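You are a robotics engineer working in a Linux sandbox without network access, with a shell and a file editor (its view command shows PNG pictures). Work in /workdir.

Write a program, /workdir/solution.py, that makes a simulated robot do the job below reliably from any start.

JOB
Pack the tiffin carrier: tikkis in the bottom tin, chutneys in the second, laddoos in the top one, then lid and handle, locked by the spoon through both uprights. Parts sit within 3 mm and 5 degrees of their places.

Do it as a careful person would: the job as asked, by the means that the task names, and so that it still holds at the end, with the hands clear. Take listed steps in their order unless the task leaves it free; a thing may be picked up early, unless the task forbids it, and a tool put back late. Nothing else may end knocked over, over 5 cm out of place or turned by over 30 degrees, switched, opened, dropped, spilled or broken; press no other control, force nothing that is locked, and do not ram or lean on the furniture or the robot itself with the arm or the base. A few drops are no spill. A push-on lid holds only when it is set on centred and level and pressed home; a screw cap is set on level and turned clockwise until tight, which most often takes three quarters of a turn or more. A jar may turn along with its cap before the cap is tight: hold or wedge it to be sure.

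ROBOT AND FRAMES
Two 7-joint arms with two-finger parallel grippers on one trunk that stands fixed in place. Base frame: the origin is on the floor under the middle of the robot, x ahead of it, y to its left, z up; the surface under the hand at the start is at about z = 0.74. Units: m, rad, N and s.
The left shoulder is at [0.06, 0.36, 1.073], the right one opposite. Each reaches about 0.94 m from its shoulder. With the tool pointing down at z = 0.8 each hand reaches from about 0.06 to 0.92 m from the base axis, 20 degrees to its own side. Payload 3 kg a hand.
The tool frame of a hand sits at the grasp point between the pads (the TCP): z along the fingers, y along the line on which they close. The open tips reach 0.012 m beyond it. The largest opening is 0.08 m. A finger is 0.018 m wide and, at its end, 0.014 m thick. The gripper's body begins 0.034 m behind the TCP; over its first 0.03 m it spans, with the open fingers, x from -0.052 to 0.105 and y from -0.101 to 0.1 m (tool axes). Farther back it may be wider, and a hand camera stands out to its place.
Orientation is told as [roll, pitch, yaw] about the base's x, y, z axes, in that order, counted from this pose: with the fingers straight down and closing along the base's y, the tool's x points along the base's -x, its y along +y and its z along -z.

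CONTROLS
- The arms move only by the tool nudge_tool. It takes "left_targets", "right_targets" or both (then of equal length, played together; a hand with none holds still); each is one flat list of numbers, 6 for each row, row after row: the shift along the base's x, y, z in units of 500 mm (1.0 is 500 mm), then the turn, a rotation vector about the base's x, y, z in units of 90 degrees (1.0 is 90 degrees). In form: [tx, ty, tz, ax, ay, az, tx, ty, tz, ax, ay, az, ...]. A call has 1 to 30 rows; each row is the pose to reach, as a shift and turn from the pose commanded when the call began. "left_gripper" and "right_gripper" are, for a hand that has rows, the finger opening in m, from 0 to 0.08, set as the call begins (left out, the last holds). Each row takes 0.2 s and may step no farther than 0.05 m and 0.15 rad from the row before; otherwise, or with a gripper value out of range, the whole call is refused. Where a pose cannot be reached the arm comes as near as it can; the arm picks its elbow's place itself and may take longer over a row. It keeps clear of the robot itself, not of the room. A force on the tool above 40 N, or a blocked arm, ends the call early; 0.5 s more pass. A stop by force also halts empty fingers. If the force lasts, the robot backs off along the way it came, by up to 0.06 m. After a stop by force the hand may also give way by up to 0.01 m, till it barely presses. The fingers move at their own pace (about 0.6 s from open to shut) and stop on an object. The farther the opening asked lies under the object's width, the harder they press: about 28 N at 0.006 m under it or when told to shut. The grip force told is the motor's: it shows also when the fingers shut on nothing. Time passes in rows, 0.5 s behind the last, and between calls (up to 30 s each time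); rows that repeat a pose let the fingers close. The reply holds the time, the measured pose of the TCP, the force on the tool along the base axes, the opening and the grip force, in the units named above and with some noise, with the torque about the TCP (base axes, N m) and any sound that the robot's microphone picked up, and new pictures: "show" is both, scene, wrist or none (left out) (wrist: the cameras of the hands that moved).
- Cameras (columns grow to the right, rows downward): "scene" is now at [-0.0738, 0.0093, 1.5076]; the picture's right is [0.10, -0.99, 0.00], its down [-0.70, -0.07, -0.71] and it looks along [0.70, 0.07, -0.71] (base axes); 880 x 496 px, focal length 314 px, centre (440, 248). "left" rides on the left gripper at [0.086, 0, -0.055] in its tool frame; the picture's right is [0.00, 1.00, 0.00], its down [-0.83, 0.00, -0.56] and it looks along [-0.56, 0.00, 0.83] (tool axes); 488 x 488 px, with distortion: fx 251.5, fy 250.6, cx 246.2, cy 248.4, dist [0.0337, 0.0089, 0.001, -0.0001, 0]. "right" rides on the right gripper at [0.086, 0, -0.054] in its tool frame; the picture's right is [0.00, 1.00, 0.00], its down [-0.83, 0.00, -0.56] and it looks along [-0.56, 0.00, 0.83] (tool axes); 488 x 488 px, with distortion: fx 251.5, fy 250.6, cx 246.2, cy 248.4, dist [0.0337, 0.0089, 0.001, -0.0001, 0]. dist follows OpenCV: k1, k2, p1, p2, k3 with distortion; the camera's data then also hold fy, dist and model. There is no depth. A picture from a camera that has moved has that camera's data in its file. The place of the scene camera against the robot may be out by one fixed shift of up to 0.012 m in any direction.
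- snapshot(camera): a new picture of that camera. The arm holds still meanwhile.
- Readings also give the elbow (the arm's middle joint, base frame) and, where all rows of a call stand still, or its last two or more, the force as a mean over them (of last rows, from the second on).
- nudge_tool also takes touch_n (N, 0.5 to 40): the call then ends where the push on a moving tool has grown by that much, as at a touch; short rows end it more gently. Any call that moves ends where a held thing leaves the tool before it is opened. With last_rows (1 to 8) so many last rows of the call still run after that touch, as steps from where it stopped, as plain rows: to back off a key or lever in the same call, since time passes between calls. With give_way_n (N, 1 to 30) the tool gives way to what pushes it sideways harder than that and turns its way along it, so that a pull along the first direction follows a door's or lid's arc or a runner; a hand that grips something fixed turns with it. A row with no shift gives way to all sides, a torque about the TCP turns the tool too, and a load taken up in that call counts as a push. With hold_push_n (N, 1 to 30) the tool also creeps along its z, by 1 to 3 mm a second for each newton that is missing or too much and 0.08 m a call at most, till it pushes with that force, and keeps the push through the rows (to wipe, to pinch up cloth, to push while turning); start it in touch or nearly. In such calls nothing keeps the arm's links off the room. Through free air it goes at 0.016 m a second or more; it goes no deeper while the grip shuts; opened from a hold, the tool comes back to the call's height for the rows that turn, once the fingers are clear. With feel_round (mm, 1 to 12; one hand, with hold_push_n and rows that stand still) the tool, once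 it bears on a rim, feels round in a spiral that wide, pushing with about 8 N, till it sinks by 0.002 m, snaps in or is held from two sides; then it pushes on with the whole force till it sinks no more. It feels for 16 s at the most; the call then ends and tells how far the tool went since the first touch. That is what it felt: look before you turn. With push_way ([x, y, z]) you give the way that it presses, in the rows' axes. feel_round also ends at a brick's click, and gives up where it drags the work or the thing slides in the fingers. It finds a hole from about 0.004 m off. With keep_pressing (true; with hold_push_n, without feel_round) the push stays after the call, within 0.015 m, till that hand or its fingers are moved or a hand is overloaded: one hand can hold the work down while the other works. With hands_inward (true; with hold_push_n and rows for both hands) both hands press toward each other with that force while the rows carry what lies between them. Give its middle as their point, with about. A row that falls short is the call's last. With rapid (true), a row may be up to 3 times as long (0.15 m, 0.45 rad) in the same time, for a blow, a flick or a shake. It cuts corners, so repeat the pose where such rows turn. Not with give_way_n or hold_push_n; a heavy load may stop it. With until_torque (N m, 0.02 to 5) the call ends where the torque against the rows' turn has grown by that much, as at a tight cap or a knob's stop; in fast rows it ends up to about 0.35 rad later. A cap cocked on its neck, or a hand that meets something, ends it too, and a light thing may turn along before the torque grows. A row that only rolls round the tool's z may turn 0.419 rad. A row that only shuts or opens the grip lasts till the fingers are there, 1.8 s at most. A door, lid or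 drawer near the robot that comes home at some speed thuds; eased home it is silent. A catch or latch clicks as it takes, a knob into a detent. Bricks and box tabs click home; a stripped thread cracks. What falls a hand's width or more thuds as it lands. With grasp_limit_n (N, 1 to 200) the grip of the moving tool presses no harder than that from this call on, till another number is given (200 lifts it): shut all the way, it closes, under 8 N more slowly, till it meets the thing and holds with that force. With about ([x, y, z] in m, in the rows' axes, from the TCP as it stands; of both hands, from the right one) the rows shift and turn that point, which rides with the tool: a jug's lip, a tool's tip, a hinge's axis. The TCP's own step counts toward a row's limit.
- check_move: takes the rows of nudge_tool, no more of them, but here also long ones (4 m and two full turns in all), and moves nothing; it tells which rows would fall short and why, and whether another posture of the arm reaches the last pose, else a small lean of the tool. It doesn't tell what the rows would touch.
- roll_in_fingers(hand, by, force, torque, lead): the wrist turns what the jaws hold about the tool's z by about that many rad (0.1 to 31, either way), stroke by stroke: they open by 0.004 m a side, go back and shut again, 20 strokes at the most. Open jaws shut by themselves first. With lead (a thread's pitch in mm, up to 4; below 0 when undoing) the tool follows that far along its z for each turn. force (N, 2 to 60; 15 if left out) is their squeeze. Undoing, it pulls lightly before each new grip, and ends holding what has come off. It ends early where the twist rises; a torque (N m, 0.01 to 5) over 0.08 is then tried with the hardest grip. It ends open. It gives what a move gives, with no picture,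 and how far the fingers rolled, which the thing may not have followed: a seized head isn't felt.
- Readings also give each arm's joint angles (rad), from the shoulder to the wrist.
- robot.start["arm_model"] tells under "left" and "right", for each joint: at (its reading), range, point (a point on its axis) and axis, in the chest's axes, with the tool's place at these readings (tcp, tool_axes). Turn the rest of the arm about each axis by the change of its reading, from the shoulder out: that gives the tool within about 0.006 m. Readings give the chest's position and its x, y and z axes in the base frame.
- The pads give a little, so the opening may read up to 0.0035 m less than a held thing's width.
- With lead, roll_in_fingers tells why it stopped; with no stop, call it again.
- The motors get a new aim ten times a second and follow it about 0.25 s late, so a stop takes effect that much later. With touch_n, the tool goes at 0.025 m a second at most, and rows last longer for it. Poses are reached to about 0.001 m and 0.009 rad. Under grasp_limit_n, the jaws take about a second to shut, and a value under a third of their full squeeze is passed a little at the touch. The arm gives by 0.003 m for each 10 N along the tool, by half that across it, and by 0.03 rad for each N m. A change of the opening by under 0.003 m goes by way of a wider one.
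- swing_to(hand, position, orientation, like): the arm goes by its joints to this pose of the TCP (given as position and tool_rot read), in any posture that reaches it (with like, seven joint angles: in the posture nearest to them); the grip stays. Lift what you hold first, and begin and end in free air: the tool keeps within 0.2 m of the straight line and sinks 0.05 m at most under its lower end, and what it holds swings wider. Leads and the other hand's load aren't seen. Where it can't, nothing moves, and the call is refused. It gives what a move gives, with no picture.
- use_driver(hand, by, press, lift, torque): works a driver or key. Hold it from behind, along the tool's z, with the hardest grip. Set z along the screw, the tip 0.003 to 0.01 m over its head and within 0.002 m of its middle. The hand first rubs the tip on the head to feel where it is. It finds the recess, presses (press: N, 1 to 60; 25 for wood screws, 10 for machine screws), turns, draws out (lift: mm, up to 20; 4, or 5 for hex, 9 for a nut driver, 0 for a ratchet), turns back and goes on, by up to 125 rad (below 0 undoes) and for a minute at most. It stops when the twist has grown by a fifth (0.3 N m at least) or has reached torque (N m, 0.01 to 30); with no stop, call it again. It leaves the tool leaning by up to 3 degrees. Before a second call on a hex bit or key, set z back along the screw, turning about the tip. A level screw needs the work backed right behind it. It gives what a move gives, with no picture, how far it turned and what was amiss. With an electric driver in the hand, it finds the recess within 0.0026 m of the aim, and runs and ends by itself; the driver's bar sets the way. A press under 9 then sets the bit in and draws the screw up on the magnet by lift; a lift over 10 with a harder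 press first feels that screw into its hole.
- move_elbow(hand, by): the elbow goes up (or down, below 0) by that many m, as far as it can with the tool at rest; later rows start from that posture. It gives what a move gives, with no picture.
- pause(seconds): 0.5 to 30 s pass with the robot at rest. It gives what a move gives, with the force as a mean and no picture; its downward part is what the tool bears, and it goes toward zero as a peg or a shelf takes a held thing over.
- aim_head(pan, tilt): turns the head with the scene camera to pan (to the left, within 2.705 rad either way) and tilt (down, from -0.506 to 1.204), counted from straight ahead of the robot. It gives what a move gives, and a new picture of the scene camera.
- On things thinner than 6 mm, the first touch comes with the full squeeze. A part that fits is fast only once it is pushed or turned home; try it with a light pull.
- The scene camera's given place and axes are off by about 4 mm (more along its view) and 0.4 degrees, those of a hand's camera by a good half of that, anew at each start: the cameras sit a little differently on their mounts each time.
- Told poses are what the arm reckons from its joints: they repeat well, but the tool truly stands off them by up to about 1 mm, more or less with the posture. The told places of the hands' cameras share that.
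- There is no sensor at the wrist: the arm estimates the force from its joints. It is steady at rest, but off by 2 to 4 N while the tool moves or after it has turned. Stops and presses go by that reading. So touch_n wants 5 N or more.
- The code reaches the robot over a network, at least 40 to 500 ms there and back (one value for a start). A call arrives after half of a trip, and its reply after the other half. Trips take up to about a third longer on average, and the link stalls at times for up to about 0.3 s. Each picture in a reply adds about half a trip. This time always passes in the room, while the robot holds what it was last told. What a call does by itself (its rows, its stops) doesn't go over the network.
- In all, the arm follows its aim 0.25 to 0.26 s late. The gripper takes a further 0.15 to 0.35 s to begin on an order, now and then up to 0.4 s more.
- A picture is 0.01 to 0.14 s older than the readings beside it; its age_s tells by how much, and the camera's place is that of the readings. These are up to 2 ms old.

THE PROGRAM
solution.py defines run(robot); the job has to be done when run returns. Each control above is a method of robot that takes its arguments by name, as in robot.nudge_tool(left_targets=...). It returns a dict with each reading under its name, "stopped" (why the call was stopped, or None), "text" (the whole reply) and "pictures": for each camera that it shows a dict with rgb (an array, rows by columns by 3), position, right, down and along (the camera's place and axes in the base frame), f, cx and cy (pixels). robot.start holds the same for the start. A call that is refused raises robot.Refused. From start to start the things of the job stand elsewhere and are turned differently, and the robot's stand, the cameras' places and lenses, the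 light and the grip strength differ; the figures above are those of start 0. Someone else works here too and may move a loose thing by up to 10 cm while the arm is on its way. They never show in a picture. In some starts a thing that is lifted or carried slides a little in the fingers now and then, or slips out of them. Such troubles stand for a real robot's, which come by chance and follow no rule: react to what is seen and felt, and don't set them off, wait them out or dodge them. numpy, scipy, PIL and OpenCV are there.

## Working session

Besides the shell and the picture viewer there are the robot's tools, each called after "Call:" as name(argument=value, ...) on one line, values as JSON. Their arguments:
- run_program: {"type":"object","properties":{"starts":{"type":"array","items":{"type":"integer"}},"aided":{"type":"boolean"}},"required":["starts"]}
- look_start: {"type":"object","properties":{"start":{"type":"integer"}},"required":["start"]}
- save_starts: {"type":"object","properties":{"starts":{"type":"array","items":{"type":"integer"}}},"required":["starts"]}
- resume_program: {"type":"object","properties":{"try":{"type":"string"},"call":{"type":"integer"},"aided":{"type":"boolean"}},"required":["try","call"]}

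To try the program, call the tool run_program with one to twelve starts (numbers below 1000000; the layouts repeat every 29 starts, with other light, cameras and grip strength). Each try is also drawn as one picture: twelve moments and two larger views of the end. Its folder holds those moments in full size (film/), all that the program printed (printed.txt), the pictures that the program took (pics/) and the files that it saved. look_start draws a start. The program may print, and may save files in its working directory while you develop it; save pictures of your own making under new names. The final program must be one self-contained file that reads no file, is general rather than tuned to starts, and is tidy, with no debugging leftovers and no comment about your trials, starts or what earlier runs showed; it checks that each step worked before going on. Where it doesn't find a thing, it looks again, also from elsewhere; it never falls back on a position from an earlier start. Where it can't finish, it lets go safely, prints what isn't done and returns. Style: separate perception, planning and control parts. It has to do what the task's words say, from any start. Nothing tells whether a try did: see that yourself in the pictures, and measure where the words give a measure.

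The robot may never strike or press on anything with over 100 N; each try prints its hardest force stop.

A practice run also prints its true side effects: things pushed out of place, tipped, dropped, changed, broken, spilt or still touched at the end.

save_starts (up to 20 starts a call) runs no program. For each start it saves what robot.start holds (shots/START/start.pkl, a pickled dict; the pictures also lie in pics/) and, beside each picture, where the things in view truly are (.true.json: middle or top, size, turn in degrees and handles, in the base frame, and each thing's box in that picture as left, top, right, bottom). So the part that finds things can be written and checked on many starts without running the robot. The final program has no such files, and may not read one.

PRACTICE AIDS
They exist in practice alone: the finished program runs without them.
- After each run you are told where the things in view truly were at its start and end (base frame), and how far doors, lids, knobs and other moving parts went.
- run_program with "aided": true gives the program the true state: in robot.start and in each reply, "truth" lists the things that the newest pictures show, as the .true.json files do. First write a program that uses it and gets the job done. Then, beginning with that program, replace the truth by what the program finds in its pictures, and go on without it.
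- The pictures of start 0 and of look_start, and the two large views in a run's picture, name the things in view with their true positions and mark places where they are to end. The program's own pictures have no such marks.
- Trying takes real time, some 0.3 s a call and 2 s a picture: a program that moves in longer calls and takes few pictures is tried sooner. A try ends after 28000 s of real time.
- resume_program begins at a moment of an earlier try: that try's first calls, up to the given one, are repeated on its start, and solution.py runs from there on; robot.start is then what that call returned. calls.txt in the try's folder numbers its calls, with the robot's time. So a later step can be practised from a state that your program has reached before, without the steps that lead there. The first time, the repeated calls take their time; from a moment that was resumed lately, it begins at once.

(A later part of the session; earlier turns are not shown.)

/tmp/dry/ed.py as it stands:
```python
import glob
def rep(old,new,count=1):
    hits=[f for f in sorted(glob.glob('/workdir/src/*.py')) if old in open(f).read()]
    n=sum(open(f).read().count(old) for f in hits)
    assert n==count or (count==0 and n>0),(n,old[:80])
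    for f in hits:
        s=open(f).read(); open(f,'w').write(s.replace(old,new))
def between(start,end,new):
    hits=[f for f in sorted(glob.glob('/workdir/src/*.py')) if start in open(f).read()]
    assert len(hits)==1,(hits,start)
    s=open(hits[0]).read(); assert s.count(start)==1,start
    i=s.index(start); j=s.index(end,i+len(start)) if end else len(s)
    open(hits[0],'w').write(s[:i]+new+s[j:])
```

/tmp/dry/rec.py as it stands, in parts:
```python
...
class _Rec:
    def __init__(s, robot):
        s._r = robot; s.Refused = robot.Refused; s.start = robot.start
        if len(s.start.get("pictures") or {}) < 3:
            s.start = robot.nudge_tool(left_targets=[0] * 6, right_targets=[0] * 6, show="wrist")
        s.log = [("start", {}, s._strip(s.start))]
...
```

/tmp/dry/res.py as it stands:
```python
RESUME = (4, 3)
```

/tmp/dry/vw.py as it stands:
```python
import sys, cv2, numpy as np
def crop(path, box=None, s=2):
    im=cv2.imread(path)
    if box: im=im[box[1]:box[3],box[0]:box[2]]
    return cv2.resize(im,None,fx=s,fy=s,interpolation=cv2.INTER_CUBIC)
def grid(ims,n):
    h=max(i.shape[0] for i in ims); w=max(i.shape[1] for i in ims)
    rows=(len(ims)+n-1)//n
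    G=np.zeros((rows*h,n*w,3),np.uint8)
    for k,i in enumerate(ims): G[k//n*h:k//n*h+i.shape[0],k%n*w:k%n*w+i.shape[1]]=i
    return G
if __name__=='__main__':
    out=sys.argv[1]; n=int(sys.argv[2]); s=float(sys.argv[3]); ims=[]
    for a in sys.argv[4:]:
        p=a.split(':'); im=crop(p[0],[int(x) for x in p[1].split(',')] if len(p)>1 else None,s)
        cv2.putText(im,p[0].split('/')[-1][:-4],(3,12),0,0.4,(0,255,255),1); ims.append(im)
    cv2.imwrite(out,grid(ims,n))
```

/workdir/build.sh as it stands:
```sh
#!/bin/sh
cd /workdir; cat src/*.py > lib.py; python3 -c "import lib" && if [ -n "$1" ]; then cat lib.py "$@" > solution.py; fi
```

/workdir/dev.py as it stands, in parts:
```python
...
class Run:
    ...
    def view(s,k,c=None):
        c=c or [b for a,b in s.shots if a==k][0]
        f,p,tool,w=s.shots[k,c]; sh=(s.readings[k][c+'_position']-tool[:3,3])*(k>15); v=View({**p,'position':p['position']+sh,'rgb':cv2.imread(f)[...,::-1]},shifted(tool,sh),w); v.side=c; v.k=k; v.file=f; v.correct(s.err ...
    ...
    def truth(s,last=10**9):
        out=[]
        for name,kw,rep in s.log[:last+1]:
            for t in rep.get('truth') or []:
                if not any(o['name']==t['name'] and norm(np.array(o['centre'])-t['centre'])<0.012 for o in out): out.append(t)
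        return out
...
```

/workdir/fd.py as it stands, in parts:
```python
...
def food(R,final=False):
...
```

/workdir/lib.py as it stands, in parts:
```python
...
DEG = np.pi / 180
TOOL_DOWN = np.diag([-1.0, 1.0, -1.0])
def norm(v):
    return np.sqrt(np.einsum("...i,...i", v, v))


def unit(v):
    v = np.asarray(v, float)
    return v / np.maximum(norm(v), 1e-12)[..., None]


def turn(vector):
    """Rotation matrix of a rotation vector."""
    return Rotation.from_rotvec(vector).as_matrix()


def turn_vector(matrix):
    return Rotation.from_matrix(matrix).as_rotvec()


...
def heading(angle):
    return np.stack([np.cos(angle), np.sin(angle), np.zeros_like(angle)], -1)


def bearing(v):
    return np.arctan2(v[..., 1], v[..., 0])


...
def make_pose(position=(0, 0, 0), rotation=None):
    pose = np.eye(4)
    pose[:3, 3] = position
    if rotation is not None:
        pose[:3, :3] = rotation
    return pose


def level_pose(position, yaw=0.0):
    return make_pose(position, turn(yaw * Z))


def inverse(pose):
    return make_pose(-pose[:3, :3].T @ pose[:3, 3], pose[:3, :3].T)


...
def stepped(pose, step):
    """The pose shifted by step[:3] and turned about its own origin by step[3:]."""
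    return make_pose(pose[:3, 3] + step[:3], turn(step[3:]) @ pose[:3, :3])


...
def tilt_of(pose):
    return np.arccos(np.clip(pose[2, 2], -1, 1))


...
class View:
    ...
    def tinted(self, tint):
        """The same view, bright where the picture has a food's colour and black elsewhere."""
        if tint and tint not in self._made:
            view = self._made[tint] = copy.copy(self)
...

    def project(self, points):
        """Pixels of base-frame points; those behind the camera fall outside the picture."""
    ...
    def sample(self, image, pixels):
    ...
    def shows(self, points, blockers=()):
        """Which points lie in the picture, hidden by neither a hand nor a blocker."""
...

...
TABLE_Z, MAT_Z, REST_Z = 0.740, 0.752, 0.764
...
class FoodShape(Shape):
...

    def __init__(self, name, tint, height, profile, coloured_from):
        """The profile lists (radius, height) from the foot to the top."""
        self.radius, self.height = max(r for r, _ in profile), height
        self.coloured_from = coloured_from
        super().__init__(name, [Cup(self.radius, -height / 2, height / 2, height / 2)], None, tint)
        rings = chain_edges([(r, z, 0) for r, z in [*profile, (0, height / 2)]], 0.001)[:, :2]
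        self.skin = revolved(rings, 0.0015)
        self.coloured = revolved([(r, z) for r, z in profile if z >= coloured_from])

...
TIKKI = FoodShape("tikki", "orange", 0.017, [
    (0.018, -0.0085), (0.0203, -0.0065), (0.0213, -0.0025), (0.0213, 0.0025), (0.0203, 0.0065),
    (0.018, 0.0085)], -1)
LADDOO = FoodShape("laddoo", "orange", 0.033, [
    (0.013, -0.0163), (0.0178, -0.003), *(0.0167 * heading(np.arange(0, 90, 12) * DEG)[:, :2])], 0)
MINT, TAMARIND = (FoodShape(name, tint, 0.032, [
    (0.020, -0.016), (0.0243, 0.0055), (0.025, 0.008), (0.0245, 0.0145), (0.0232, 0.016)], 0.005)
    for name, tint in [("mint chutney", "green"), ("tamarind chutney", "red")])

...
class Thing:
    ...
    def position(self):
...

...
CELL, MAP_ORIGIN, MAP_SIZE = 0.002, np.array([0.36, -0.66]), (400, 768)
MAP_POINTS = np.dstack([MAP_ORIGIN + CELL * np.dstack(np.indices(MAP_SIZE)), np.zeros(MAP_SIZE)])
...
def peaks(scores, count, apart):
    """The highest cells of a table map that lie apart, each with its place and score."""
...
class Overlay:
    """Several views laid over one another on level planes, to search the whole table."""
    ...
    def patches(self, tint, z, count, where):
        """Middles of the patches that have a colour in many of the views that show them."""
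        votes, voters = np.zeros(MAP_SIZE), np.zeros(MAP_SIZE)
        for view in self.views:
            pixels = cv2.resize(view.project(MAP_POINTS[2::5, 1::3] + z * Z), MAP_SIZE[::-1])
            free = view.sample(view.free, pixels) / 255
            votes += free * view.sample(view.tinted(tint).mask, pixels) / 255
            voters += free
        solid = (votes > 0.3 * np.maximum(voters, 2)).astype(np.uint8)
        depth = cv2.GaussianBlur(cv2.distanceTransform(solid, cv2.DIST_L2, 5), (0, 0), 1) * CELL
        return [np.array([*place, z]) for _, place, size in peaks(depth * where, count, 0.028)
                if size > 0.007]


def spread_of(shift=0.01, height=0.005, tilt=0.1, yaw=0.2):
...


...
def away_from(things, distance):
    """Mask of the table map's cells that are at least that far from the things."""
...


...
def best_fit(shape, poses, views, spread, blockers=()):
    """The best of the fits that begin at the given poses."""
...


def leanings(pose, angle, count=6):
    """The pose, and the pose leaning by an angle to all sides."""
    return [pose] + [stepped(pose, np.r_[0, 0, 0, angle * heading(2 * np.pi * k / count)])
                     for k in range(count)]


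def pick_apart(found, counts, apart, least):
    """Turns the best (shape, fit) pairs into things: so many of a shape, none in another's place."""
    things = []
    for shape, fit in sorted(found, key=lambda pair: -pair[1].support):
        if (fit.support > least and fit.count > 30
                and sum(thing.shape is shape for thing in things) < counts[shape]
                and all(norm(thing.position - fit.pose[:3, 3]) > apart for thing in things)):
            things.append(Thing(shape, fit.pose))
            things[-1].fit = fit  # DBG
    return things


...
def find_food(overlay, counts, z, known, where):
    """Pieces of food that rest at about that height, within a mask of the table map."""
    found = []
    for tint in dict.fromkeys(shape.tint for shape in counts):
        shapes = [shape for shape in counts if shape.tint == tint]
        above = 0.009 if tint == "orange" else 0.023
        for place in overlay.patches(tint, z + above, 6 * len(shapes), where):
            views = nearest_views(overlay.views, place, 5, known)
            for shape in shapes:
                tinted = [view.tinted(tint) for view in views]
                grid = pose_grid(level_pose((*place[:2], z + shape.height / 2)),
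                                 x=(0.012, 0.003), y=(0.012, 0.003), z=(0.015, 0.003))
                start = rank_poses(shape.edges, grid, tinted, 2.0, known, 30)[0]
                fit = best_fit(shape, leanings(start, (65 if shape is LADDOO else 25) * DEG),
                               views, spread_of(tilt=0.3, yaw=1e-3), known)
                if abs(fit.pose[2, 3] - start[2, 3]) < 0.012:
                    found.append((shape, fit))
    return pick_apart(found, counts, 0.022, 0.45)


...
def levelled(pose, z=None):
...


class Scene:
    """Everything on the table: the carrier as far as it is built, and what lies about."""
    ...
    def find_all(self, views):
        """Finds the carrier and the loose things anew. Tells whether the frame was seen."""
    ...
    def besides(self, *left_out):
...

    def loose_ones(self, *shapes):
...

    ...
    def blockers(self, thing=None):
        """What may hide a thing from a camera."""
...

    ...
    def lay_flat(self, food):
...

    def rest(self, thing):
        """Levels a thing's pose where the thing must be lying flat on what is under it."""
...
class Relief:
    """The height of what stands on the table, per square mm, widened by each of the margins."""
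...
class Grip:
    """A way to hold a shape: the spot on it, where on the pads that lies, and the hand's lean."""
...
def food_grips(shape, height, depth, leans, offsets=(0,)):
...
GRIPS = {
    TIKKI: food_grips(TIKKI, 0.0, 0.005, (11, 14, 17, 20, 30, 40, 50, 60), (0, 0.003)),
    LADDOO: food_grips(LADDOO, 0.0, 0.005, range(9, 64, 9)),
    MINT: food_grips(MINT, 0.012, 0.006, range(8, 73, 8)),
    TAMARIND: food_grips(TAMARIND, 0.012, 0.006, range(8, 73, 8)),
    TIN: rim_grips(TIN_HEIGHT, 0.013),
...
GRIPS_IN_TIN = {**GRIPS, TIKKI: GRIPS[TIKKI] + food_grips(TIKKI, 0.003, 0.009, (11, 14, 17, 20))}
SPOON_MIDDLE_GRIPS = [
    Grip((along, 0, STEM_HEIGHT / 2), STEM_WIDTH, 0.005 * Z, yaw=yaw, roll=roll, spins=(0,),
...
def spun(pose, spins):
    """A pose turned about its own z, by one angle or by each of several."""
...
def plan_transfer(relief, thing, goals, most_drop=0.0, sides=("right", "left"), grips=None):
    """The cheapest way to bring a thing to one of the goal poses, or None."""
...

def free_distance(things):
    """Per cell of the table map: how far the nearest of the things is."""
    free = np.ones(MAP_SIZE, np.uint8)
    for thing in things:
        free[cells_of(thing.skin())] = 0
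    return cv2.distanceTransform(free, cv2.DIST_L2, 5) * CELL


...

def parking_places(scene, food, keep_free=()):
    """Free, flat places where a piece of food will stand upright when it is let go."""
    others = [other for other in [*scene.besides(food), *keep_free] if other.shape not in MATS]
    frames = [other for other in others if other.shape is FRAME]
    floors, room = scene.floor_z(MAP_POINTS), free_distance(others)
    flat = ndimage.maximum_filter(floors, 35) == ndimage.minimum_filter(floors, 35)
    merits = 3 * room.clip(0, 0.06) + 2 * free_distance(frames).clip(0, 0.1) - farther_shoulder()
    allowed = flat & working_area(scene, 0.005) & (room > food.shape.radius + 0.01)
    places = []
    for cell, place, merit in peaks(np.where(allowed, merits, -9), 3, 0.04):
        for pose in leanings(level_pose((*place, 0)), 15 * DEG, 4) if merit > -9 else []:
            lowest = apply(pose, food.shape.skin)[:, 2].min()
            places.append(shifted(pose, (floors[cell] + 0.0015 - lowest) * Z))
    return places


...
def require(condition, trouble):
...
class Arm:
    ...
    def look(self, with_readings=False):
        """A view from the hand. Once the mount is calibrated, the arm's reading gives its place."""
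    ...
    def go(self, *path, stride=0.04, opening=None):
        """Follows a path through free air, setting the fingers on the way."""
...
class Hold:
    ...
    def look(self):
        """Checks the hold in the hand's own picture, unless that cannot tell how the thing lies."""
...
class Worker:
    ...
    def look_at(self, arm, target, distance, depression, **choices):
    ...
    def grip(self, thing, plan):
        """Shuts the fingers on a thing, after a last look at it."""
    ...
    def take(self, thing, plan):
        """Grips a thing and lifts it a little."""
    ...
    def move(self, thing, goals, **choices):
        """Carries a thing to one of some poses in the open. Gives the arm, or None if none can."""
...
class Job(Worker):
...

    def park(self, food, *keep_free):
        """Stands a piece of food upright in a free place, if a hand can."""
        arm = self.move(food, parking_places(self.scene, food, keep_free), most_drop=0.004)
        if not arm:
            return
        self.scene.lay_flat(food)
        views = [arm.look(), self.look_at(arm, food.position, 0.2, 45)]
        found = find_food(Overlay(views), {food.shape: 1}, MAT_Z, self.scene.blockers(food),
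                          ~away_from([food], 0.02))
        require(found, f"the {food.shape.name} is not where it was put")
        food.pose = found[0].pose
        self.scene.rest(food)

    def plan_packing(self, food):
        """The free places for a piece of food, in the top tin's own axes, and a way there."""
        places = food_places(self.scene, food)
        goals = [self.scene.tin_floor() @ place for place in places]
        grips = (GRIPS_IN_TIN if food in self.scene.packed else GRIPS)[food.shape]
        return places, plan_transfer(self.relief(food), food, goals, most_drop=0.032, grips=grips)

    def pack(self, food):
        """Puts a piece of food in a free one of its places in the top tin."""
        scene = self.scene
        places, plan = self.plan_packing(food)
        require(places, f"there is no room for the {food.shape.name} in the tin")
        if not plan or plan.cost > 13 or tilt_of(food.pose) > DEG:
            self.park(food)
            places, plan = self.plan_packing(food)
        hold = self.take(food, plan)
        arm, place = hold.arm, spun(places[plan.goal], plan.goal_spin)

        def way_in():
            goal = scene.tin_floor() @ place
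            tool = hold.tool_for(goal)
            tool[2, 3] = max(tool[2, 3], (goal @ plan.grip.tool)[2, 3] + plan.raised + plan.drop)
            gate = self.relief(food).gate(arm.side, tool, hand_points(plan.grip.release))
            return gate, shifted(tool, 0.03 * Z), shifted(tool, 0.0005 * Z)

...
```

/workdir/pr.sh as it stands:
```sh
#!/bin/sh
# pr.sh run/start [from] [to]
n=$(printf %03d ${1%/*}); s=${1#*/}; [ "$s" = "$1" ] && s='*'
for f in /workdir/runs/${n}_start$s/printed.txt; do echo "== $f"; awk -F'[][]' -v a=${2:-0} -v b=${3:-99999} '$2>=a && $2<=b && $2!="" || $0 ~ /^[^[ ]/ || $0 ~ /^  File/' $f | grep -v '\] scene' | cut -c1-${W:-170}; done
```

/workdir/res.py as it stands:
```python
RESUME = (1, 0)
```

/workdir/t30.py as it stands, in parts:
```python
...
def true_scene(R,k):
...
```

```bash
cd /workdir && python3 - <<'E'
from ed import *
rep('''    def __init__(self, name, tint, height, profile, coloured_from):
        """The profile lists (radius, height) from the foot to the top."""
        self.radius, self.height = max(r for r, _ in profile), height
        self.coloured_from = coloured_from
''','''    def __init__(self, name, tint, height, profile, coloured_from, tilts):
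        """The profile lists (radius, height) from foot to top. It may come to rest at the tilts."""
        self.radius, self.height = max(r for r, _ in profile), height
        self.coloured_from, self.tilts = coloured_from, np.array(tilts) * DEG
''')
rep('''    (0.018, 0.0085)], -1)''','''    (0.018, 0.0085)], -1, [25])''')
rep('''*(0.0167 * heading(np.arange(0, 90, 12) * DEG)[:, :2])], 0)''','''*(0.0167 * heading(np.arange(0, 90, 12) * DEG)[:, :2])],
    0, [65, 120])''')
rep('''(0.0232, 0.016)], 0.005)
    for name''','''(0.0232, 0.016)],
    0.005, [25, 80]) for name''')
rep('''overlay.patches(tint, z + above, 6 * len(shapes), where)''','''overlay.patches(tint, z + above, 7 + sum(map(counts.get, shapes)), where)''')
rep('''                fit = best_fit(shape, leanings(start, (65 if shape is LADDOO else 25) * DEG),
                               views, spread_of(tilt=0.3, yaw=1e-3), known)
''','''                fit = best_fit(shape, [start, *leanings(start, shape.tilts, 6)], views,
                               spread_of(tilt=0.3, yaw=1e-3), known)
''')
between('def leanings(','def pick_apart','''def leanings(pose, angles, count):
    """The pose, leaning by each of the angles to so many sides."""
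    return [stepped(pose, np.r_[0, 0, 0, angle * heading(2 * np.pi * k / count)])
            for angle in angles for k in range(count)]


''')
rep('''def parking_places(scene, food, keep_free=()):
    """Free, flat places where a piece of food will stand upright when it is let go."""
''','''def parking_places(scene, food, tilt, keep_free):
    """Poses for a piece of food in free, flat places: with a tilt, or none if that is small."""
''')
rep('''        for pose in leanings(level_pose((*place, 0)), 15 * DEG, 4) if merit > -9 else []:
''','''        upright = level_pose((*place, 0))
        poses = ([upright, *leanings(upright, [tilt], 4)] if tilt <= SELF_RIGHTING
                 else leanings(upright, [tilt], 8))
        for pose in poses if merit > -9 else []:
''')
rep('''def free_distance(things):''','''SELF_RIGHTING = 15 * DEG  # food that is let go with this tilt falls upright


def free_distance(things):''')
rep('''    LADDOO: food_grips(LADDOO, 0.0, 0.005, range(9, 64, 9)),''','''    LADDOO: food_grips(LADDOO, 0.0, 0.005, range(9, 127, 9)),''')
rep('''range(8, 73, 8)),''','''range(8, 89, 8)),''',2)
between('    def park(self, food','    def plan_packing','''    def park(self, food, *keep_free):
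        """Sets a piece of food down in a free place, as upright as it can. Tells whether it did."""
        scene, tilt = self.scene, tilt_of(food.pose)
        for lean in sorted({SELF_RIGHTING, *np.clip([65 * DEG, np.pi], 0, tilt).clip(SELF_RIGHTING)}):
            if arm := self.move(food, parking_places(scene, food, lean, keep_free), most_drop=0.004):
                break
        else:
            return False
        scene.lay_flat(food)
        views = [arm.look(), self.look_at(arm, food.position, 0.2, 45)]
        found = find_food(Overlay(views), {food.shape: 1}, MAT_Z, scene.blockers(food),
                          ~away_from([food], 0.02))
        require(found, f"the {food.shape.name} is not where it was put")
        food.pose = found[0].pose
        scene.rest(food)
        return True

''')
rep('''        if not plan or plan.cost > 13 or tilt_of(food.pose) > DEG:
            self.park(food)
            places, plan = self.plan_packing(food)
''','''        for most_cost in (13, np.inf, np.inf, np.inf):
            if plan and plan.cost < most_cost and tilt_of(food.pose) < DEG or not self.park(food):
                break
            places, plan = self.plan_packing(food)
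''')
E
./build.sh rec.py res.py
cat > t42.py <<'E'
from t30 import *
R=Run('23/8')
V=[R.view(*s) for s in R.shots if 375<s[0]<=392]
S=true_scene(R,392); t=time.time(); S.find_all(V); print(time.time()-t)
print([(t.shape.name, t.position.round(3).tolist(), round(tilt_of(t.pose) / DEG)) for t in S.loose])
f=S.loose_ones(LADDOO)[0]; P=f.pose
def show(f):
    o=[]
    for lean in (15,65,122):
        t=time.time(); G=parking_places(S,f,lean*DEG,()); pl=plan_transfer(Relief(S.besides(f)),f,G,0.004)
        o.append(pl and (pl.side,round(pl.cost,1).item(),round(tilt_of(pl.grip.tool @ make_pose((0, 0, 0), TOOL_DOWN)) / DEG),G[pl.goal][:2,3].round(2).tolist(),round(bearing(G[pl.goal][:3,2])/DEG),round(time.time()-t,1)))
        if pl: break
    return o,pl and G[pl.goal]
for yaw in range(0,360,45):
    f.pose=make_pose(P[:3,3],turn(yaw*DEG*Z)@P[:3,:3]); print(yaw)
    for i in range(4):
        o,g=show(f); print('   ',o)
        if g is None or tilt_of(g)<0.5: break
        f.pose=make_pose(g[:3,3]-0.0015*Z,turn(unit(turn_vector(g[:3,:3]))*(70*DEG if tilt_of(g)<1.5 else 122*DEG)))
E
python3 t42.py
```

```text
16.767499685287476
[('lid', [0.79, 0.601, 0.752], 0), ('laddoo', [0.607, 0.091, 0.77], 122), ('handle', [0.751, -0.104, 0.764], 0), ('spoon', [0.826, -0.08, 0.763], 0)]
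0
    [None, None, None]
45
    [None, ('right', 8.8, 72, [0.6, 0.04], 45, 0.5)]
    [('right', 6.9, 54, [0.59, -0.04], 0, 0.6)]
90
    [None, ('left', 9.2, 72, [0.59, -0.04], -45, 0.5)]
    [('right', 0.6, 18, [0.6, 0.04], 0, 0.4)]
135
    [None, ('right', 9.9, 72, [0.6, 0.04], 45, 0.6)]
    [('right', 6.9, 54, [0.59, -0.04], 0, 0.8)]
180
    [None, None, None]
225
    [None, None, ('right', 31.4, 126, [0.6, 0.04], 45, 0.8)]
    [None, ('left', 18.7, 99, [0.59, -0.04], 90, 0.8)]
    [('right', 1.4, 27, [0.6, 0.04], 0, 0.7)]
270
    [None, None, ('right', 31.8, 126, [0.6, 0.04], 45, 0.8)]
    [None, ('left', 18.7, 99, [0.59, -0.04], 90, 0.8)]
    [('right', 1.4, 27, [0.6, 0.04], 0, 0.6)]
315
    [None, None, None]
```

```bash
cd /workdir && python3 - <<'E'
from ed import *
between('''        scene, tilt = self.scene, tilt_of(food.pose)
''','''        scene.lay_flat(food)
        views = [arm''','''        scene, tilt = self.scene, tilt_of(food.pose)

        def set_down(lean, *taken):
            places = parking_places(scene, food, lean, [*keep_free, *taken])
            return self.move(food, places, most_drop=0.004)

        arm = set_down(SELF_RIGHTING) or tilt > 90 * DEG and set_down(ON_ITS_SIDE)
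        if not arm and tilt > DEG and food.shape is LADDOO:  # round enough to be gripped anywhere
            food.pose = levelled(food.pose)
            arm = set_down(0, food)
        if not arm:
            return
''')
rep('''        scene.rest(food)
        return True
''','''        scene.rest(food)
''')
rep('''Sets a piece of food down in a free place, as upright as it can. Tells whether it did.''','''Sets a piece of food down in a free place, as near to upright as a hand can.''')
rep('''SELF_RIGHTING = 15 * DEG  # food that is let go with this tilt falls upright
''','''SELF_RIGHTING, ON_ITS_SIDE = 15 * DEG, 65 * DEG  # tilts with which food is let go
''')
between('''        places, plan = self.plan_packing(food)
        require(places,''','''        hold = self.take(food, plan)
        arm, place''','''        places, plan = self.plan_packing(food)
        require(places, f"there is no room for the {food.shape.name} in the tin")
        for most_cost in (13, np.inf, np.inf, np.inf):
            if not plan or plan.cost > most_cost or tilt_of(food.pose) > DEG:
                self.park(food)
                places, plan = self.plan_packing(food)
''')
E
./build.sh rec.py res.py
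cat > t42.py <<'E'
from t30 import *
R=Run('23/8')
V=[R.view(*s) for s in R.shots if 375<s[0]<=392]
S=true_scene(R,392); t=time.time(); S.find_all(V); print(time.time()-t)
f=S.loose_ones(LADDOO)[0]; P=f.pose
def show(f):
    o=[]; P=f.pose
    for lean in (15,65,0):
        if lean==65 and tilt_of(P)<1.5: continue
        if lean==0: f.pose=levelled(P)
        t=time.time(); G=parking_places(S,f,lean*DEG,[f]*(lean==0)); pl=plan_transfer(Relief(S.besides(f)),f,G,0.004)
        o.append(pl and (pl.side,round(pl.cost,1).item(),round(tilt_of(pl.grip.tool @ make_pose((0, 0, 0), TOOL_DOWN)) / DEG),G[pl.goal][:2,3].round(2).tolist(),round(time.time()-t,1)))
        if pl: break
    return o,pl and spun(G[pl.goal],pl.goal_spin)@inverse(spun(f.pose,pl.spin))@P
for yaw in (0,20,160,180,200,225,270,315,340):
    f.pose=make_pose(P[:3,3],turn(yaw*DEG*Z)@P[:3,:3]); print(yaw)
    for i in range(4):
        o,g=show(f); print('   ',o)
        if g is None or tilt_of(g)<0.5: break
        f.pose=make_pose(g[:3,3]-0.0015*Z,turn(unit(np.cross(Z,g[:3,2]))*(70*DEG if tilt_of(g)<1.5 else 122*DEG)))
E
python3 t42.py
```

```text
23.22340440750122
0
    [None, None, ('right', 0.9, 18, [0.59, -0.04], 0.7)]
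    [None, ('right', 6.6, 63, [0.6, 0.04], 0.8)]
    [('right', 6.9, 54, [0.59, -0.04], 0.9)]
20
    [None, ('left', 7.6, 63, [0.59, -0.04], 0.8)]
    [('right', 0.6, 18, [0.6, 0.04], 0.6)]
160
    [None, None, ('right', 0.9, 18, [0.59, -0.04], 0.7)]
    [None, ('right', 8.4, 72, [0.6, 0.04], 0.8)]
    [('right', 6.9, 54, [0.59, -0.04], 0.7)]
180
    [None, None, ('right', 0.9, 18, [0.59, -0.04], 0.5)]
    [None, ('right', 9.4, 72, [0.6, 0.04], 0.5)]
    [('right', 6.9, 54, [0.59, -0.04], 0.6)]
200
    [None, None, ('right', 0.9, 18, [0.59, -0.04], 0.5)]
    [None, ('right', 12.4, 81, [0.6, 0.04], 0.7)]
    [('right', 6.9, 54, [0.59, -0.04], 0.8)]
225
    [None, None, ('right', 0.9, 18, [0.59, -0.04], 0.6)]
    [None, ('left', 14.1, 72, [0.59, -0.04], 0.8)]
    [('right', 0.6, 18, [0.6, 0.04], 0.6)]
270
    [None, None, ('right', 0.9, 18, [0.59, -0.04], 0.7)]
    [None, ('right', 12.3, 81, [0.6, 0.04], 0.7)]
    [('right', 6.9, 54, [0.59, -0.04], 0.8)]
315
    [None, None, ('right', 0.9, 18, [0.59, -0.04], 0.5)]
    [None, ('right', 8.4, 72, [0.6, 0.04], 0.6)]
    [('right', 6.9, 54, [0.59, -0.04], 0.8)]
340
    [None, None, ('right', 0.9, 18, [0.59, -0.04], 0.6)]
    [None, ('right', 8.4, 72, [0.6, 0.04], 0.6)]
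    [('right', 6.9, 54, [0.59, -0.04], 0.7)]
```

```bash
cd /workdir && echo "RESUME = (3, 2)" > res.py && ./build.sh rec.py res.py && sed -n 372,380p runs/023_start8/calls.txt | cut -c1-150
```

```text
372 769.5 s nudge_tool
373 770.5 s nudge_tool
374 772.4 s nudge_tool
375 772.5 s snapshot
376 779.3 s nudge_tool
377 783.4 s nudge_tool
378 783.5 s snapshot
379 783.6 s snapshot
380 786.0 s nudge_tool
```

Call:
resume_program(try="023_start8", call=376, aided=true)

```text
start 8: the program ran to its end; ended at 1256 s after 257 calls; force stops 0; side effects: none; picture: runs/024_start8/film.png
truly, at the start (base frame, m): tiffin frame middle [0.622, 0.227, 0.824], turned 12.0 degrees; tiffin tin middle [0.614, 0.418, 0.776], turned -91.0 degrees; tiffin tin middle [0.589, 0.602, 0.776], turned 12.0 degrees; tiffin tin middle [0.779, 0.415, 0.776], turned -91.0 degrees; shallow tiffin lid middle [0.789, 0.601, 0.761], turned 41.0 degrees; fried tikki middle [0.573, 0.094, 0.76], turned -17.0 degrees; laddoo middle [0.637, 0.05, 0.768], turned -28.0 degrees; fried tikki middle [0.57, 0.019, 0.76], turned -90.0 degrees; laddoo middle [0.658, -0.028, 0.768], turned 115.0 degrees; fried tikki middle [0.545, -0.103, 0.755], turned -15.0 degrees; laddoo middle [0.668, -0.098, 0.768], turned -90.0 degrees; fried tikki middle [0.59, -0.194, 0.76], turned 56.0 degrees; laddoo middle [0.668, -0.174, 0.768], turned -90.0 degrees; mint chutney middle [0.763, 0.069, 0.768], turned -176.0 degrees; tamarind chutney middle [0.859, 0.1, 0.768], turned 3.0 degrees; carrying handle middle [0.75, -0.105, 0.787], turned -90.0 degrees
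truly, at the end (base frame, m): tiffin frame middle [0.64, 0.204, 0.824], turned 90.0 degrees; tiffin tin middle [0.641, 0.204, 0.851], turned -140.0 degrees; tiffin tin middle [0.641, 0.204, 0.767], turned -85.0 degrees; tiffin tin middle [0.641, 0.203, 0.809], turned -170.0 degrees; shallow tiffin lid middle [0.789, 0.601, 0.761], turned 41.0 degrees; laddoo middle [0.619, 0.227, 0.846], turned -40.0 degrees; laddoo middle [0.606, 0.091, 0.769], turned 17.0 degrees; laddoo middle [0.618, 0.181, 0.846], turned 159.0 degrees; laddoo middle [0.665, 0.228, 0.846], turned 72.0 degrees; carrying handle middle [0.75, -0.105, 0.787], turned -90.0 degrees; locking spoon middle [0.825, -0.104, 0.763], turned -90.0 degrees; food board middle [0.715, -0.06, 0.752], turned -90.0 degrees
 0), ('laddoo', [-23.0, 23.0, 16.5], 0), ('laddoo', [22.6, 22.8, 16.5], 0)]
[253] take laddoo right cost 0.9 lean 18 raised 0.0 drop 0.0
[255] follow laddoo [-2.3 -2.6 -0.   0.  -0.  -0. ] 0.3 33
[255] Trouble: the laddoo is not where it was
[256] Not done; not in place: laddoo, lid, handle, spoon
```

```bash
cd /workdir && python3 - <<'E'
from ed import *
between('''        def set_down(lean, *taken):''','''        if not arm:
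            return
        scene.lay_flat''','''        def set_down(lean, *taken, grips=None):
            places = parking_places(scene, food, lean, [*keep_free, *taken])
            return self.move(food, places, most_drop=0.004, grips=grips)

        arm = (set_down(SELF_RIGHTING) or tilt > 100 * DEG and set_down(ON_ITS_SIDE)
               or tilt > 50 * DEG and set_down(tilt, food, grips=GRIPS[food.shape] + ENDWISE_GRIPS))
''')
rep('''SPOON_MIDDLE_GRIPS = [''','''ENDWISE_GRIPS = [Grip((0, 0, 0), 0.036, 0.005 * Z, roll=side * roll, force=10, slack=0.002)
                 for roll in range(60, 131, 10) for side in (-1, 1)]  # for food that has toppled
SPOON_MIDDLE_GRIPS = [''')
E
./build.sh rec.py res.py
cat > t42.py <<'E'
from t30 import *
R=Run('23/8')
V=[R.view(*s) for s in R.shots if 375<s[0]<=392]
S=true_scene(R,392); t=time.time(); S.find_all(V); print(time.time()-t)
f=S.loose_ones(LADDOO)[0]; P=f.pose
def show(f):
    o=[]; P=f.pose
    for lean in (15,65,0):
        if lean==65 and tilt_of(P)<1.5: continue
        t=time.time(); G=parking_places(S,f,lean*DEG or tilt_of(P),[f]*(lean==0)); pl=plan_transfer(Relief(S.besides(f)),f,G,0.004,grips=None if lean else GRIPS[LADDOO]+ENDWISE_GRIPS)
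        o.append(pl and (pl.side,round(pl.cost,1).item(),round(tilt_of(pl.grip.tool @ make_pose((0, 0, 0), TOOL_DOWN)) / DEG),G[pl.goal][:2,3].round(2).tolist(),round(time.time()-t,1)))
        if pl: break
    return o,pl and spun(G[pl.goal],pl.goal_spin)@inverse(spun(f.pose,pl.spin))@P
for yaw in (0,20,160,180,200,225,270,315,340):
    f.pose=make_pose(P[:3,3],turn(yaw*DEG*Z)@P[:3,:3]); print(yaw)
    for i in range(4):
        o,g=show(f); print('   ',o)
        if g is None or tilt_of(g)<0.5: break
        f.pose=make_pose(g[:3,3]-0.0015*Z,turn(unit(np.cross(Z,g[:3,2]))*(70*DEG if tilt_of(g)<1.5 else 122*DEG)))
E
python3 t42.py
```

```text
18.052849292755127
0
    [None, None, ('right', 20.1, 110, [0.59, 0.0], 0.7)]
    [None, ('right', 8.5, 72, [0.6, 0.04], 0.6)]
    [('right', 6.9, 54, [0.59, -0.04], 0.6)]
20
    [None, ('left', 7.6, 63, [0.59, -0.04], 0.5)]
    [('right', 0.6, 18, [0.6, 0.04], 0.4)]
160
    [None, None, ('right', 20.2, 110, [0.59, 0.0], 0.6)]
    [None, ('right', 8.4, 72, [0.6, 0.04], 0.5)]
    [('right', 6.9, 54, [0.59, -0.04], 0.6)]
180
    [None, None, ('right', 20.5, 110, [0.59, 0.0], 0.6)]
    [None, ('right', 8.4, 72, [0.6, 0.04], 0.5)]
    [('right', 6.9, 54, [0.59, -0.04], 0.6)]
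200
    [None, None, ('right', 21.1, 110, [0.59, 0.0], 0.6)]
    [None, ('right', 8.4, 72, [0.6, 0.04], 0.5)]
    [('right', 6.9, 54, [0.59, -0.04], 0.6)]
225
    [None, None, ('right', 23.2, 120, [0.59, 0.0], 0.6)]
    [None, ('right', 8.4, 72, [0.6, 0.04], 0.5)]
    [('right', 6.9, 54, [0.59, -0.04], 0.6)]
270
    [None, None, ('right', 27.5, 130, [0.59, 0.0], 0.8)]
    [None, ('right', 8.5, 72, [0.6, 0.04], 0.7)]
    [('right', 6.9, 54, [0.59, -0.04], 0.8)]
315
    [None, None, ('right', 20.5, 110, [0.59, 0.0], 0.9)]
    [None, ('right', 8.5, 72, [0.6, 0.04], 0.6)]
    [('right', 6.9, 54, [0.59, -0.04], 0.6)]
340
    [None, None, ('right', 20.4, 110, [0.59, 0.0], 1.0)]
    [None, ('right', 8.5, 72, [0.6, 0.04], 0.6)]
    [('right', 6.9, 54, [0.59, -0.04], 0.6)]
```

Call:
resume_program(try="023_start8", call=376, aided=true)

```text
start 8: the program ran to its end; ended at 1226 s after 264 calls; force stops 0; side effects: none; picture: runs/025_start8/film.png
truly, at the start (base frame, m): tiffin frame middle [0.622, 0.227, 0.824], turned 12.0 degrees; tiffin tin middle [0.614, 0.418, 0.776], turned -91.0 degrees; tiffin tin middle [0.589, 0.602, 0.776], turned 12.0 degrees; tiffin tin middle [0.779, 0.415, 0.776], turned -91.0 degrees; shallow tiffin lid middle [0.789, 0.601, 0.761], turned 41.0 degrees; fried tikki middle [0.573, 0.094, 0.76], turned -17.0 degrees; laddoo middle [0.637, 0.05, 0.768], turned -28.0 degrees; fried tikki middle [0.57, 0.019, 0.76], turned -90.0 degrees; laddoo middle [0.658, -0.028, 0.768], turned 115.0 degrees; fried tikki middle [0.545, -0.103, 0.755], turned -15.0 degrees; laddoo middle [0.668, -0.098, 0.768], turned -90.0 degrees; fried tikki middle [0.59, -0.194, 0.76], turned 56.0 degrees; laddoo middle [0.668, -0.174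, 0.768], turned -90.0 degrees; mint chutney middle [0.763, 0.069, 0.768], turned -176.0 degrees; tamarind chutney middle [0.859, 0.1, 0.768], turned 3.0 degrees; carrying handle middle [0.75, -0.105, 0.787], turned -90.0 degrees
truly, at the end (base frame, m): tiffin frame middle [0.64, 0.204, 0.824], turned 90.0 degrees; tiffin tin middle [0.641, 0.204, 0.851], turned -140.0 degrees; tiffin tin middle [0.641, 0.204, 0.767], turned -85.0 degrees; tiffin tin middle [0.641, 0.203, 0.809], turned -170.0 degrees; shallow tiffin lid middle [0.789, 0.601, 0.761], turned 41.0 degrees; laddoo middle [0.619, 0.227, 0.846], turned -40.0 degrees; laddoo middle [0.605, 0.041, 0.769], turned -84.0 degrees; laddoo middle [0.618, 0.181, 0.846], turned 159.0 degrees; laddoo middle [0.665, 0.228, 0.846], turned 72.0 degrees; carrying handle middle [0.75, -0.105, 0.787], turned -90.0 degrees; locking spoon middle [0.825, -0.104, 0.763], turned -90.0 degrees; food board middle [0.715, -0.06, 0.752], turned -90.0 degrees
  0.  20.6] 0.84 68
[261] follow laddoo [-0.6  0.2 -0.   0.   0.  14. ] 0.7 75
[261] packed [('laddoo', [23.0, 22.6, 16.5], 0), ('laddoo', [24.2, -23.3, 16.5], 0), ('laddoo', [-22.7, 23.2, 16.5], 0)]
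[261] Trouble: a laddoo is not to be seen
[263] Not done; not in place: laddoo, lid, handle, spoon
```

```bash
cd /workdir && ./pr.sh 25 0 130 | grep -v "follow \(tin\|frame\)"; python3 - <<'E'
from dev import *
R=Run('25/8'); last=None
for k in range(len(R.log)):
    T=[t for t in R.log[k][2].get('truth') or [] if 'laddoo' in t['name'] and t['centre'][1]<0.12]
    if T and (o:=(T[0]['centre'],T[0]['tilt']))!=last: print(k,o); last=o
E
```

```text
== /workdir/runs/025_start8/printed.txt
[19] frames [(np.float64(0.39), [0.641, 0.204])]
[19] on stack lid [ -0.2  -0.6 -11.6  -3.6  -1.3  -0.4] 0.57 1254
[26] follow laddoo [ 0.3  0.1  0.   0.   0.  25.7] 0.88 67
[26] follow laddoo [-0.2 -0.1 -0.  -0.  -0.   5.9] 0.8 76
[26] follow laddoo [-0.6  0.2 -0.   0.   0.   8.9] 0.68 75
[26] packed [('laddoo', [24.5, -23.2, 16.5], 0), ('laddoo', [22.6, 22.8, 16.5], 0), ('laddoo', [-22.9, 23.0, 16.5], 0)]
[28] take laddoo right cost 19.9 lean 110 raised 0.2 drop 0.0
[30] follow laddoo [-0.2 -1.   0.1 -0.   0.   0. ] 0.78 31
[33] width 0.0355 6.4
[43] Trouble: the laddoo is not where it was put
[59] frames [(np.float64(0.39), [0.641, 0.204]), (np.float64(0.41), [0.641, 0.204])]
[59] on stack lid [ -0.1  -0.6 -11.9  -6.3  -1.3  -0.5] 0.57 1259
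[67] follow laddoo [ 0.5  0.1  0.   0.  -0.  26.4] 0.87 67
[67] follow laddoo [-0.   0.   0.  -0.  -0.  11.8] 0.81 76
[67] follow laddoo [-0.3  0.2 -0.   0.   0.   3. ] 0.76 75
[67] packed [('laddoo', [24.4, -23.4, 16.5], 0), ('laddoo', [22.8, 22.5, 16.5], 0), ('laddoo', [-22.7, 22.9, 16.5], 0)]
[69] take laddoo right cost 8.5 lean 72 raised 0.0 drop 0.0
[71] follow laddoo [-0.3  0.   0.4  0.   0.   0. ] 0.73 32
[74] width 0.0345 9.2
[77] Trouble: the right arm was stopped in row 14 (right hand): the held thing left the tool; the commanded pose is now the measured one
[108] frames [(np.float64(0.36), [0.641, 0.204]), (np.float64(0.36), [0.641, 0.204])]
[108] on stack lid [ -0.1  -0.6 -11.6   2.9 -10.3   1.5] 0.47 1703
[116] follow laddoo [ 0.2  0.1  0.   0.   0.  27.7] 0.85 67
[116] follow laddoo [-0.1 -0.  -0.  -0.  -0.  -0.7] 0.82 75
[116] follow laddoo [-0.6  0.2 -0.   0.   0.  -4.6] 0.7 76
[116] packed [('laddoo', [24.2, -23.2, 16.5], 0), ('laddoo', [22.8, 22.7, 16.5], 0), ('laddoo', [-22.8, 23.1, 16.5], 0)]
[116] Trouble: a laddoo is not to be seen
0 ([0.606, 0.091, 0.769], 123)
33 ([0.606, 0.091, 0.769], 120)
34 ([0.606, 0.091, 0.798], 120)
36 ([0.594, 0.0, 0.808], 120)
38 ([0.594, 0.0, 0.769], 120)
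39 ([0.593, 0.001, 0.768], 122)
74 ([0.593, 0.001, 0.769], 122)
75 ([0.593, 0.0, 0.798], 122)
77 ([0.605, 0.041, 0.769], 123)
```

```bash
cd /workdir && cat > t41.py <<'E'
from t30 import *
R=Run('25/8'); rows=[]
for a,b,P in [(39,43,(0.593,0.001)),(78,93,(0.605,0.041)),(78,108,(0.605,0.041))]:
    V=[R.view(*s) for s in R.shots if a<s[0]<=b]; P=np.array([*P,0.769]); O=Overlay(V)
    for z in (0.761,0.769,0.775,0.78):
        votes, voters = np.zeros(MAP_SIZE), np.zeros(MAP_SIZE)
        for view in V:
            pixels = cv2.resize(view.project(MAP_POINTS[2::5, 1::3] + z * Z), MAP_SIZE[::-1])
            free = view.sample(view.free, pixels) / 255
            votes += free * view.sample(view.tinted('orange').mask, pixels) / 255
            voters += free
        solid = (votes > 0.3 * np.maximum(voters, 2)).astype(np.uint8)
        depth = cv2.GaussianBlur(cv2.distanceTransform(solid, cv2.DIST_L2, 5), (0, 0), 1) * CELL
        print(len(V),z,[(i,((p-P[:2])*1e3).round().tolist(),round(float(s)*1e3,1)) for i,(_,p,s) in enumerate(peaks(depth,30,0.028)) if norm(p-P[:2])<0.05], sum(s>0.004 for _,p,s in peaks(depth,30,0.028)))
    ims=[]
    for v in V:
      if v.shows(P[None])[0]:
        u=v.project(P[None])[0].astype(int); im=v.rgb[max(0,u[1]-35):u[1]+35,max(0,u[0]-35):u[0]+35,::-1]
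        ims.append(cv2.resize(im,(120,120),interpolation=cv2.INTER_CUBIC))
    rows.append(np.hstack((ims+[ims[0]*0]*11)[:11]))
cv2.imwrite('v/a.png',np.vstack([rows[0],rows[2]]))
E
python3 t41.py
```

```text
2 0.761 [(11, [-5.0, 7.0], 6.1), (19, [17.0, 25.0], 0.4), (23, [-7.0, -21.0], 0.0)] 15
2 0.769 [(11, [-9.0, 5.0], 5.5), (23, [13.0, 23.0], 0.0), (24, [-11.0, -23.0], 0.0)] 16
2 0.775 [(9, [-15.0, -1.0], 5.2), (22, [7.0, 17.0], 0.2)] 13
2 0.78 [(6, [-17.0, -1.0], 5.1), (22, [5.0, 17.0], 0.0), (24, [-29.0, -27.0], 0.0)] 8
8 0.761 [(7, [-7.0, -1.0], 6.6), (20, [9.0, -25.0], 0.0)] 11
8 0.769 [(7, [-9.0, -1.0], 5.9), (19, [9.0, -23.0], 0.0), (20, [3.0, 25.0], 0.0)] 10
8 0.775 [(7, [-11.0, -1.0], 5.3), (15, [7.0, -23.0], 0.0), (24, [1.0, 25.0], 0.0)] 9
8 0.78 [(7, [-13.0, 1.0], 5.1), (15, [3.0, -23.0], 0.0), (22, [-1.0, 27.0], 0.0)] 8
18 0.761 [(3, [-7.0, -1.0], 6.5), (14, [11.0, -23.0], 0.0)] 5
18 0.769 [(5, [-9.0, 1.0], 6.5), (15, [9.0, -21.0], 0.0), (17, [3.0, 27.0], 0.0)] 7
18 0.775 [(5, [-9.0, -1.0], 5.1), (15, [-7.0, -29.0], 0.0), (16, [-7.0, 27.0], 0.0)] 6
18 0.78 [(5, [-7.0, -15.0], 5.5), (6, [-11.0, 13.0], 3.0)] 6
```

View /workdir/v/a.png

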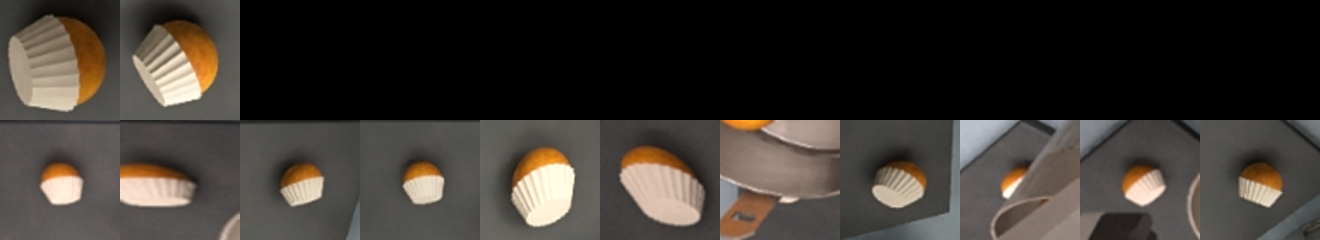

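```bash
cd /workdir && python3 - <<'E'
from ed import *
rep("if size > 0.007]","if size > 0.003]")
E
./build.sh rec.py res.py; ls runs | tr '\n' ' '; cat t_survey.py | head -40; grep -l "find_food\|find_all" t*.py
```

```text
002_start1 004_start1 005_start1 006_start0 006_start10 006_start11 006_start13 006_start17 006_start18 006_start2 006_start21 006_start25 006_start5 007_start5 008_start0 008_start1 009_start1 010_start1 011_start1 012_start1 013_start1 014_start0 014_start3 014_start4 014_start5 015_start21 016_start1 017_start10 017_start11 017_start13 017_start2 018_start13 019_start10 019_start11 019_start13 019_start2 020_start10 020_start11 020_start13 020_start2 021_start0 021_start1 021_start3 021_start4 021_start5 021_start6 021_start7 021_start8 022_start1 023_start12 023_start3 023_start4 023_start7 023_start8 023_start9 024_start8 025_start8 def run(robot):
    rig=Rig(robot)
    for x,z,yl,yr in [(0.56,1.10,0.17,-0.32),(0.56,1.10,0.40,-0.10),(0.56,1.10,0.60,0.12),(0.68,1.02,0.50,0.0),(0.68,1.02,0.25,-0.22)]:
        print(rig.play({rig.left:[make_pose([x,yl,z],TOOL_DOWN)],rig.right:[make_pose([x,yr,z],TOOL_DOWN)]}),rig.left.pose[:3,3],rig.right.pose[:3,3])
        for a in rig.arms: a.look()
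t3.py
t39.py
t40.py
t42.py
```

```bash
cd /workdir && cat > t43.py <<'E'
"""first survey of runs vs truth"""
from t30 import *
for r in sys.argv[1:]:
    R=Run(r); V=[R.view(*s) for s in R.shots if 0<s[0]<=16][:10]
    S=Scene(); t=time.process_time(); S.find_all(V); t=time.process_time()-t
    T=[x for x in R.truth(16) if any(n in x['name'] for n in('tikki','laddoo','chutney'))]; o=[]
    F=[f for f in S.loose if f.shape.tint]
    for f in F:
        m=min(T,key=lambda x:norm(x['centre']-f.position)); d=norm(m['centre']-f.position)*1e3
        if d>2.5 or f.shape.name not in m['name'] or abs(m['tilt']-tilt_of(f.pose)/DEG)>5 or m['tilt']>3: o.append((f.shape.name,m['name'] if f.shape.name not in m['name'] else '',round(d),m['tilt'],round(tilt_of(f.pose)/DEG),round(float(f.fit.support),2)))
    print(r,round(t),len(S.loose),len(F),o,flush=True)
E
(python3 t43.py 6/0 6/2 6/5 6/10 6/11 6/13 6/17 6/18 6/21 6/25 > o1.txt 2>&1 & python3 t43.py 20/10 20/11 21/1 21/6 23/3 23/4 23/7 23/8 23/9 23/12 > o2.txt 2>&1; wait; cat o1.txt o2.txt)
```

```text
6/0 34 16 10 []
6/2 37 16 10 [('tikki', '', 1, 21, 20, 0.94), ('tikki', '', 1, 31, 32, 0.8)]
6/5 35 16 10 []
6/10 31 16 10 [('tikki', '', 2, 31, 34, 0.93), ('tamarind chutney', '', 2, 28, 28, 0.86)]
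6/11 32 16 10 [('laddoo', '', 1, 71, 69, 0.92)]
6/13 31 16 10 [('tikki', '', 1, 25, 25, 0.93)]
6/17 37 16 10 [('tikki', '', 2, 35, 34, 0.92)]
6/18 34 16 10 [('tikki', '', 1, 26, 20, 0.96), ('tikki', '', 1, 33, 33, 0.95), ('laddoo', '', 0, 70, 67, 0.93), ('tikki', '', 1, 32, 33, 0.92), ('tikki', '', 1, 0, 8, 0.86)]
6/21 33 16 10 [('tikki', '', 1, 21, 23, 0.93), ('tamarind chutney', '', 1, 26, 25, 0.9)]
6/25 35 16 10 [('laddoo', '', 1, 71, 68, 0.92), ('tikki', '', 1, 33, 36, 0.89)]
20/10 32 16 10 [('tikki', '', 2, 31, 33, 0.92), ('tamarind chutney', '', 1, 28, 28, 0.85)]
20/11 34 16 10 [('laddoo', '', 1, 71, 69, 0.9)]
21/1 33 16 10 [('tikki', '', 1, 31, 30, 0.92)]
21/6 33 16 10 [('tikki', '', 1, 23, 19, 0.97), ('tikki', '', 1, 21, 20, 0.92)]
23/3 32 16 10 [('tikki', '', 0, 29, 27, 0.95)]
23/4 37 16 10 []
23/7 37 16 10 [('tikki', '', 1, 29, 30, 0.92), ('tikki', '', 1, 29, 24, 0.89)]
23/8 34 16 10 [('tikki', '', 1, 26, 27, 0.93)]
23/9 34 16 10 [('tikki', '', 1, 30, 30, 0.92), ('tikki', '', 1, 30, 32, 0.89)]
23/12 40 16 10 [('tikki', '', 1, 22, 10, 0.93)]
```

```bash
cd /workdir && cat > t44.py <<'E'
"""false food"""
from t30 import *
pa=lib.pick_apart
lib.pick_apart=lambda found,counts,apart,least: pa(found,{s:20 for s in counts},apart,0.25)
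for r in sys.argv[1:]:
    R=Run(r); V=[R.view(*s) for s in R.shots if 0<s[0]<=16][:10]
    S=true_scene(R,16)
    F=find_food(Overlay(V),{TIKKI:12,LADDOO:12,MINT:2,TAMARIND:2},MAT_Z,S.things,True)
    T=[x for x in R.truth(16) if any(n in x['name'] for n in('tikki','laddoo','chutney'))]; o=[]
    for f in F:
        m=min(T,key=lambda x:norm(x['centre']-f.position)); d=norm(m['centre']-f.position)*1e3
        if d>4: o.append((f.shape.name[:3],f.position.round(2).tolist(),round(float(f.fit.support),2)))
    print(r,o[:3],flush=True)
E
(python3 t44.py 6/0 6/2 6/5 6/10 6/11 6/13 6/17 6/18 6/21 6/25 > o1.txt 2>&1 & python3 t44.py 20/10 20/11 21/1 21/6 23/3 23/4 23/7 23/8 23/9 23/12 > o2.txt 2>&1; wait; cat o1.txt o2.txt)
```

```text
Traceback (most recent call last):
  File "/workdir/t44.py", line 7, in <module>
    S=true_scene(R,16)
  File "/workdir/t30.py", line 9, in true_scene
    T=R.log[kk][2].get('truth') or []
      ~~~~~^^^^
IndexError: list index out of range
20/10 [('tik', [0.97, 0.06, 0.78], 0.54), ('lad', [0.76, -0.07, 0.79], 0.44), ('lad', [0.82, -0.16, 0.75], 0.32)]
20/11 [('lad', [0.79, -0.27, 0.77], 0.32), ('lad', [0.79, -0.23, 0.77], 0.26)]
21/1 [('lad', [1.0, -0.03, 0.78], 0.5), ('lad', [0.78, -0.15, 0.79], 0.44), ('tik', [1.06, 0.06, 0.77], 0.39)]
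21/6 [('lad', [0.77, -0.28, 0.79], 0.35), ('lad', [1.03, -0.08, 0.77], 0.34), ('tik', [0.78, -0.27, 0.77], 0.32)]
23/3 [('tik', [1.06, 0.01, 0.78], 0.55), ('lad', [0.81, -0.14, 0.76], 0.36), ('tik', [0.77, -0.19, 0.78], 0.35)]
23/4 [('lad', [0.76, -0.22, 0.79], 0.37)]
23/7 [('lad', [0.77, -0.23, 0.79], 0.32)]
23/8 [('lad', [0.76, -0.07, 0.79], 0.43), ('lad', [1.08, 0.08, 0.78], 0.33), ('lad', [0.77, -0.12, 0.79], 0.32)]
23/9 [('tik', [1.05, -0.1, 0.78], 0.54), ('lad', [1.08, -0.1, 0.78], 0.53), ('lad', [0.78, -0.19, 0.79], 0.42)]
23/12 [('lad', [0.77, -0.3, 0.79], 0.42), ('lad', [0.74, -0.35, 0.76], 0.29), ('lad', [0.82, -0.35, 0.76], 0.28)]
```

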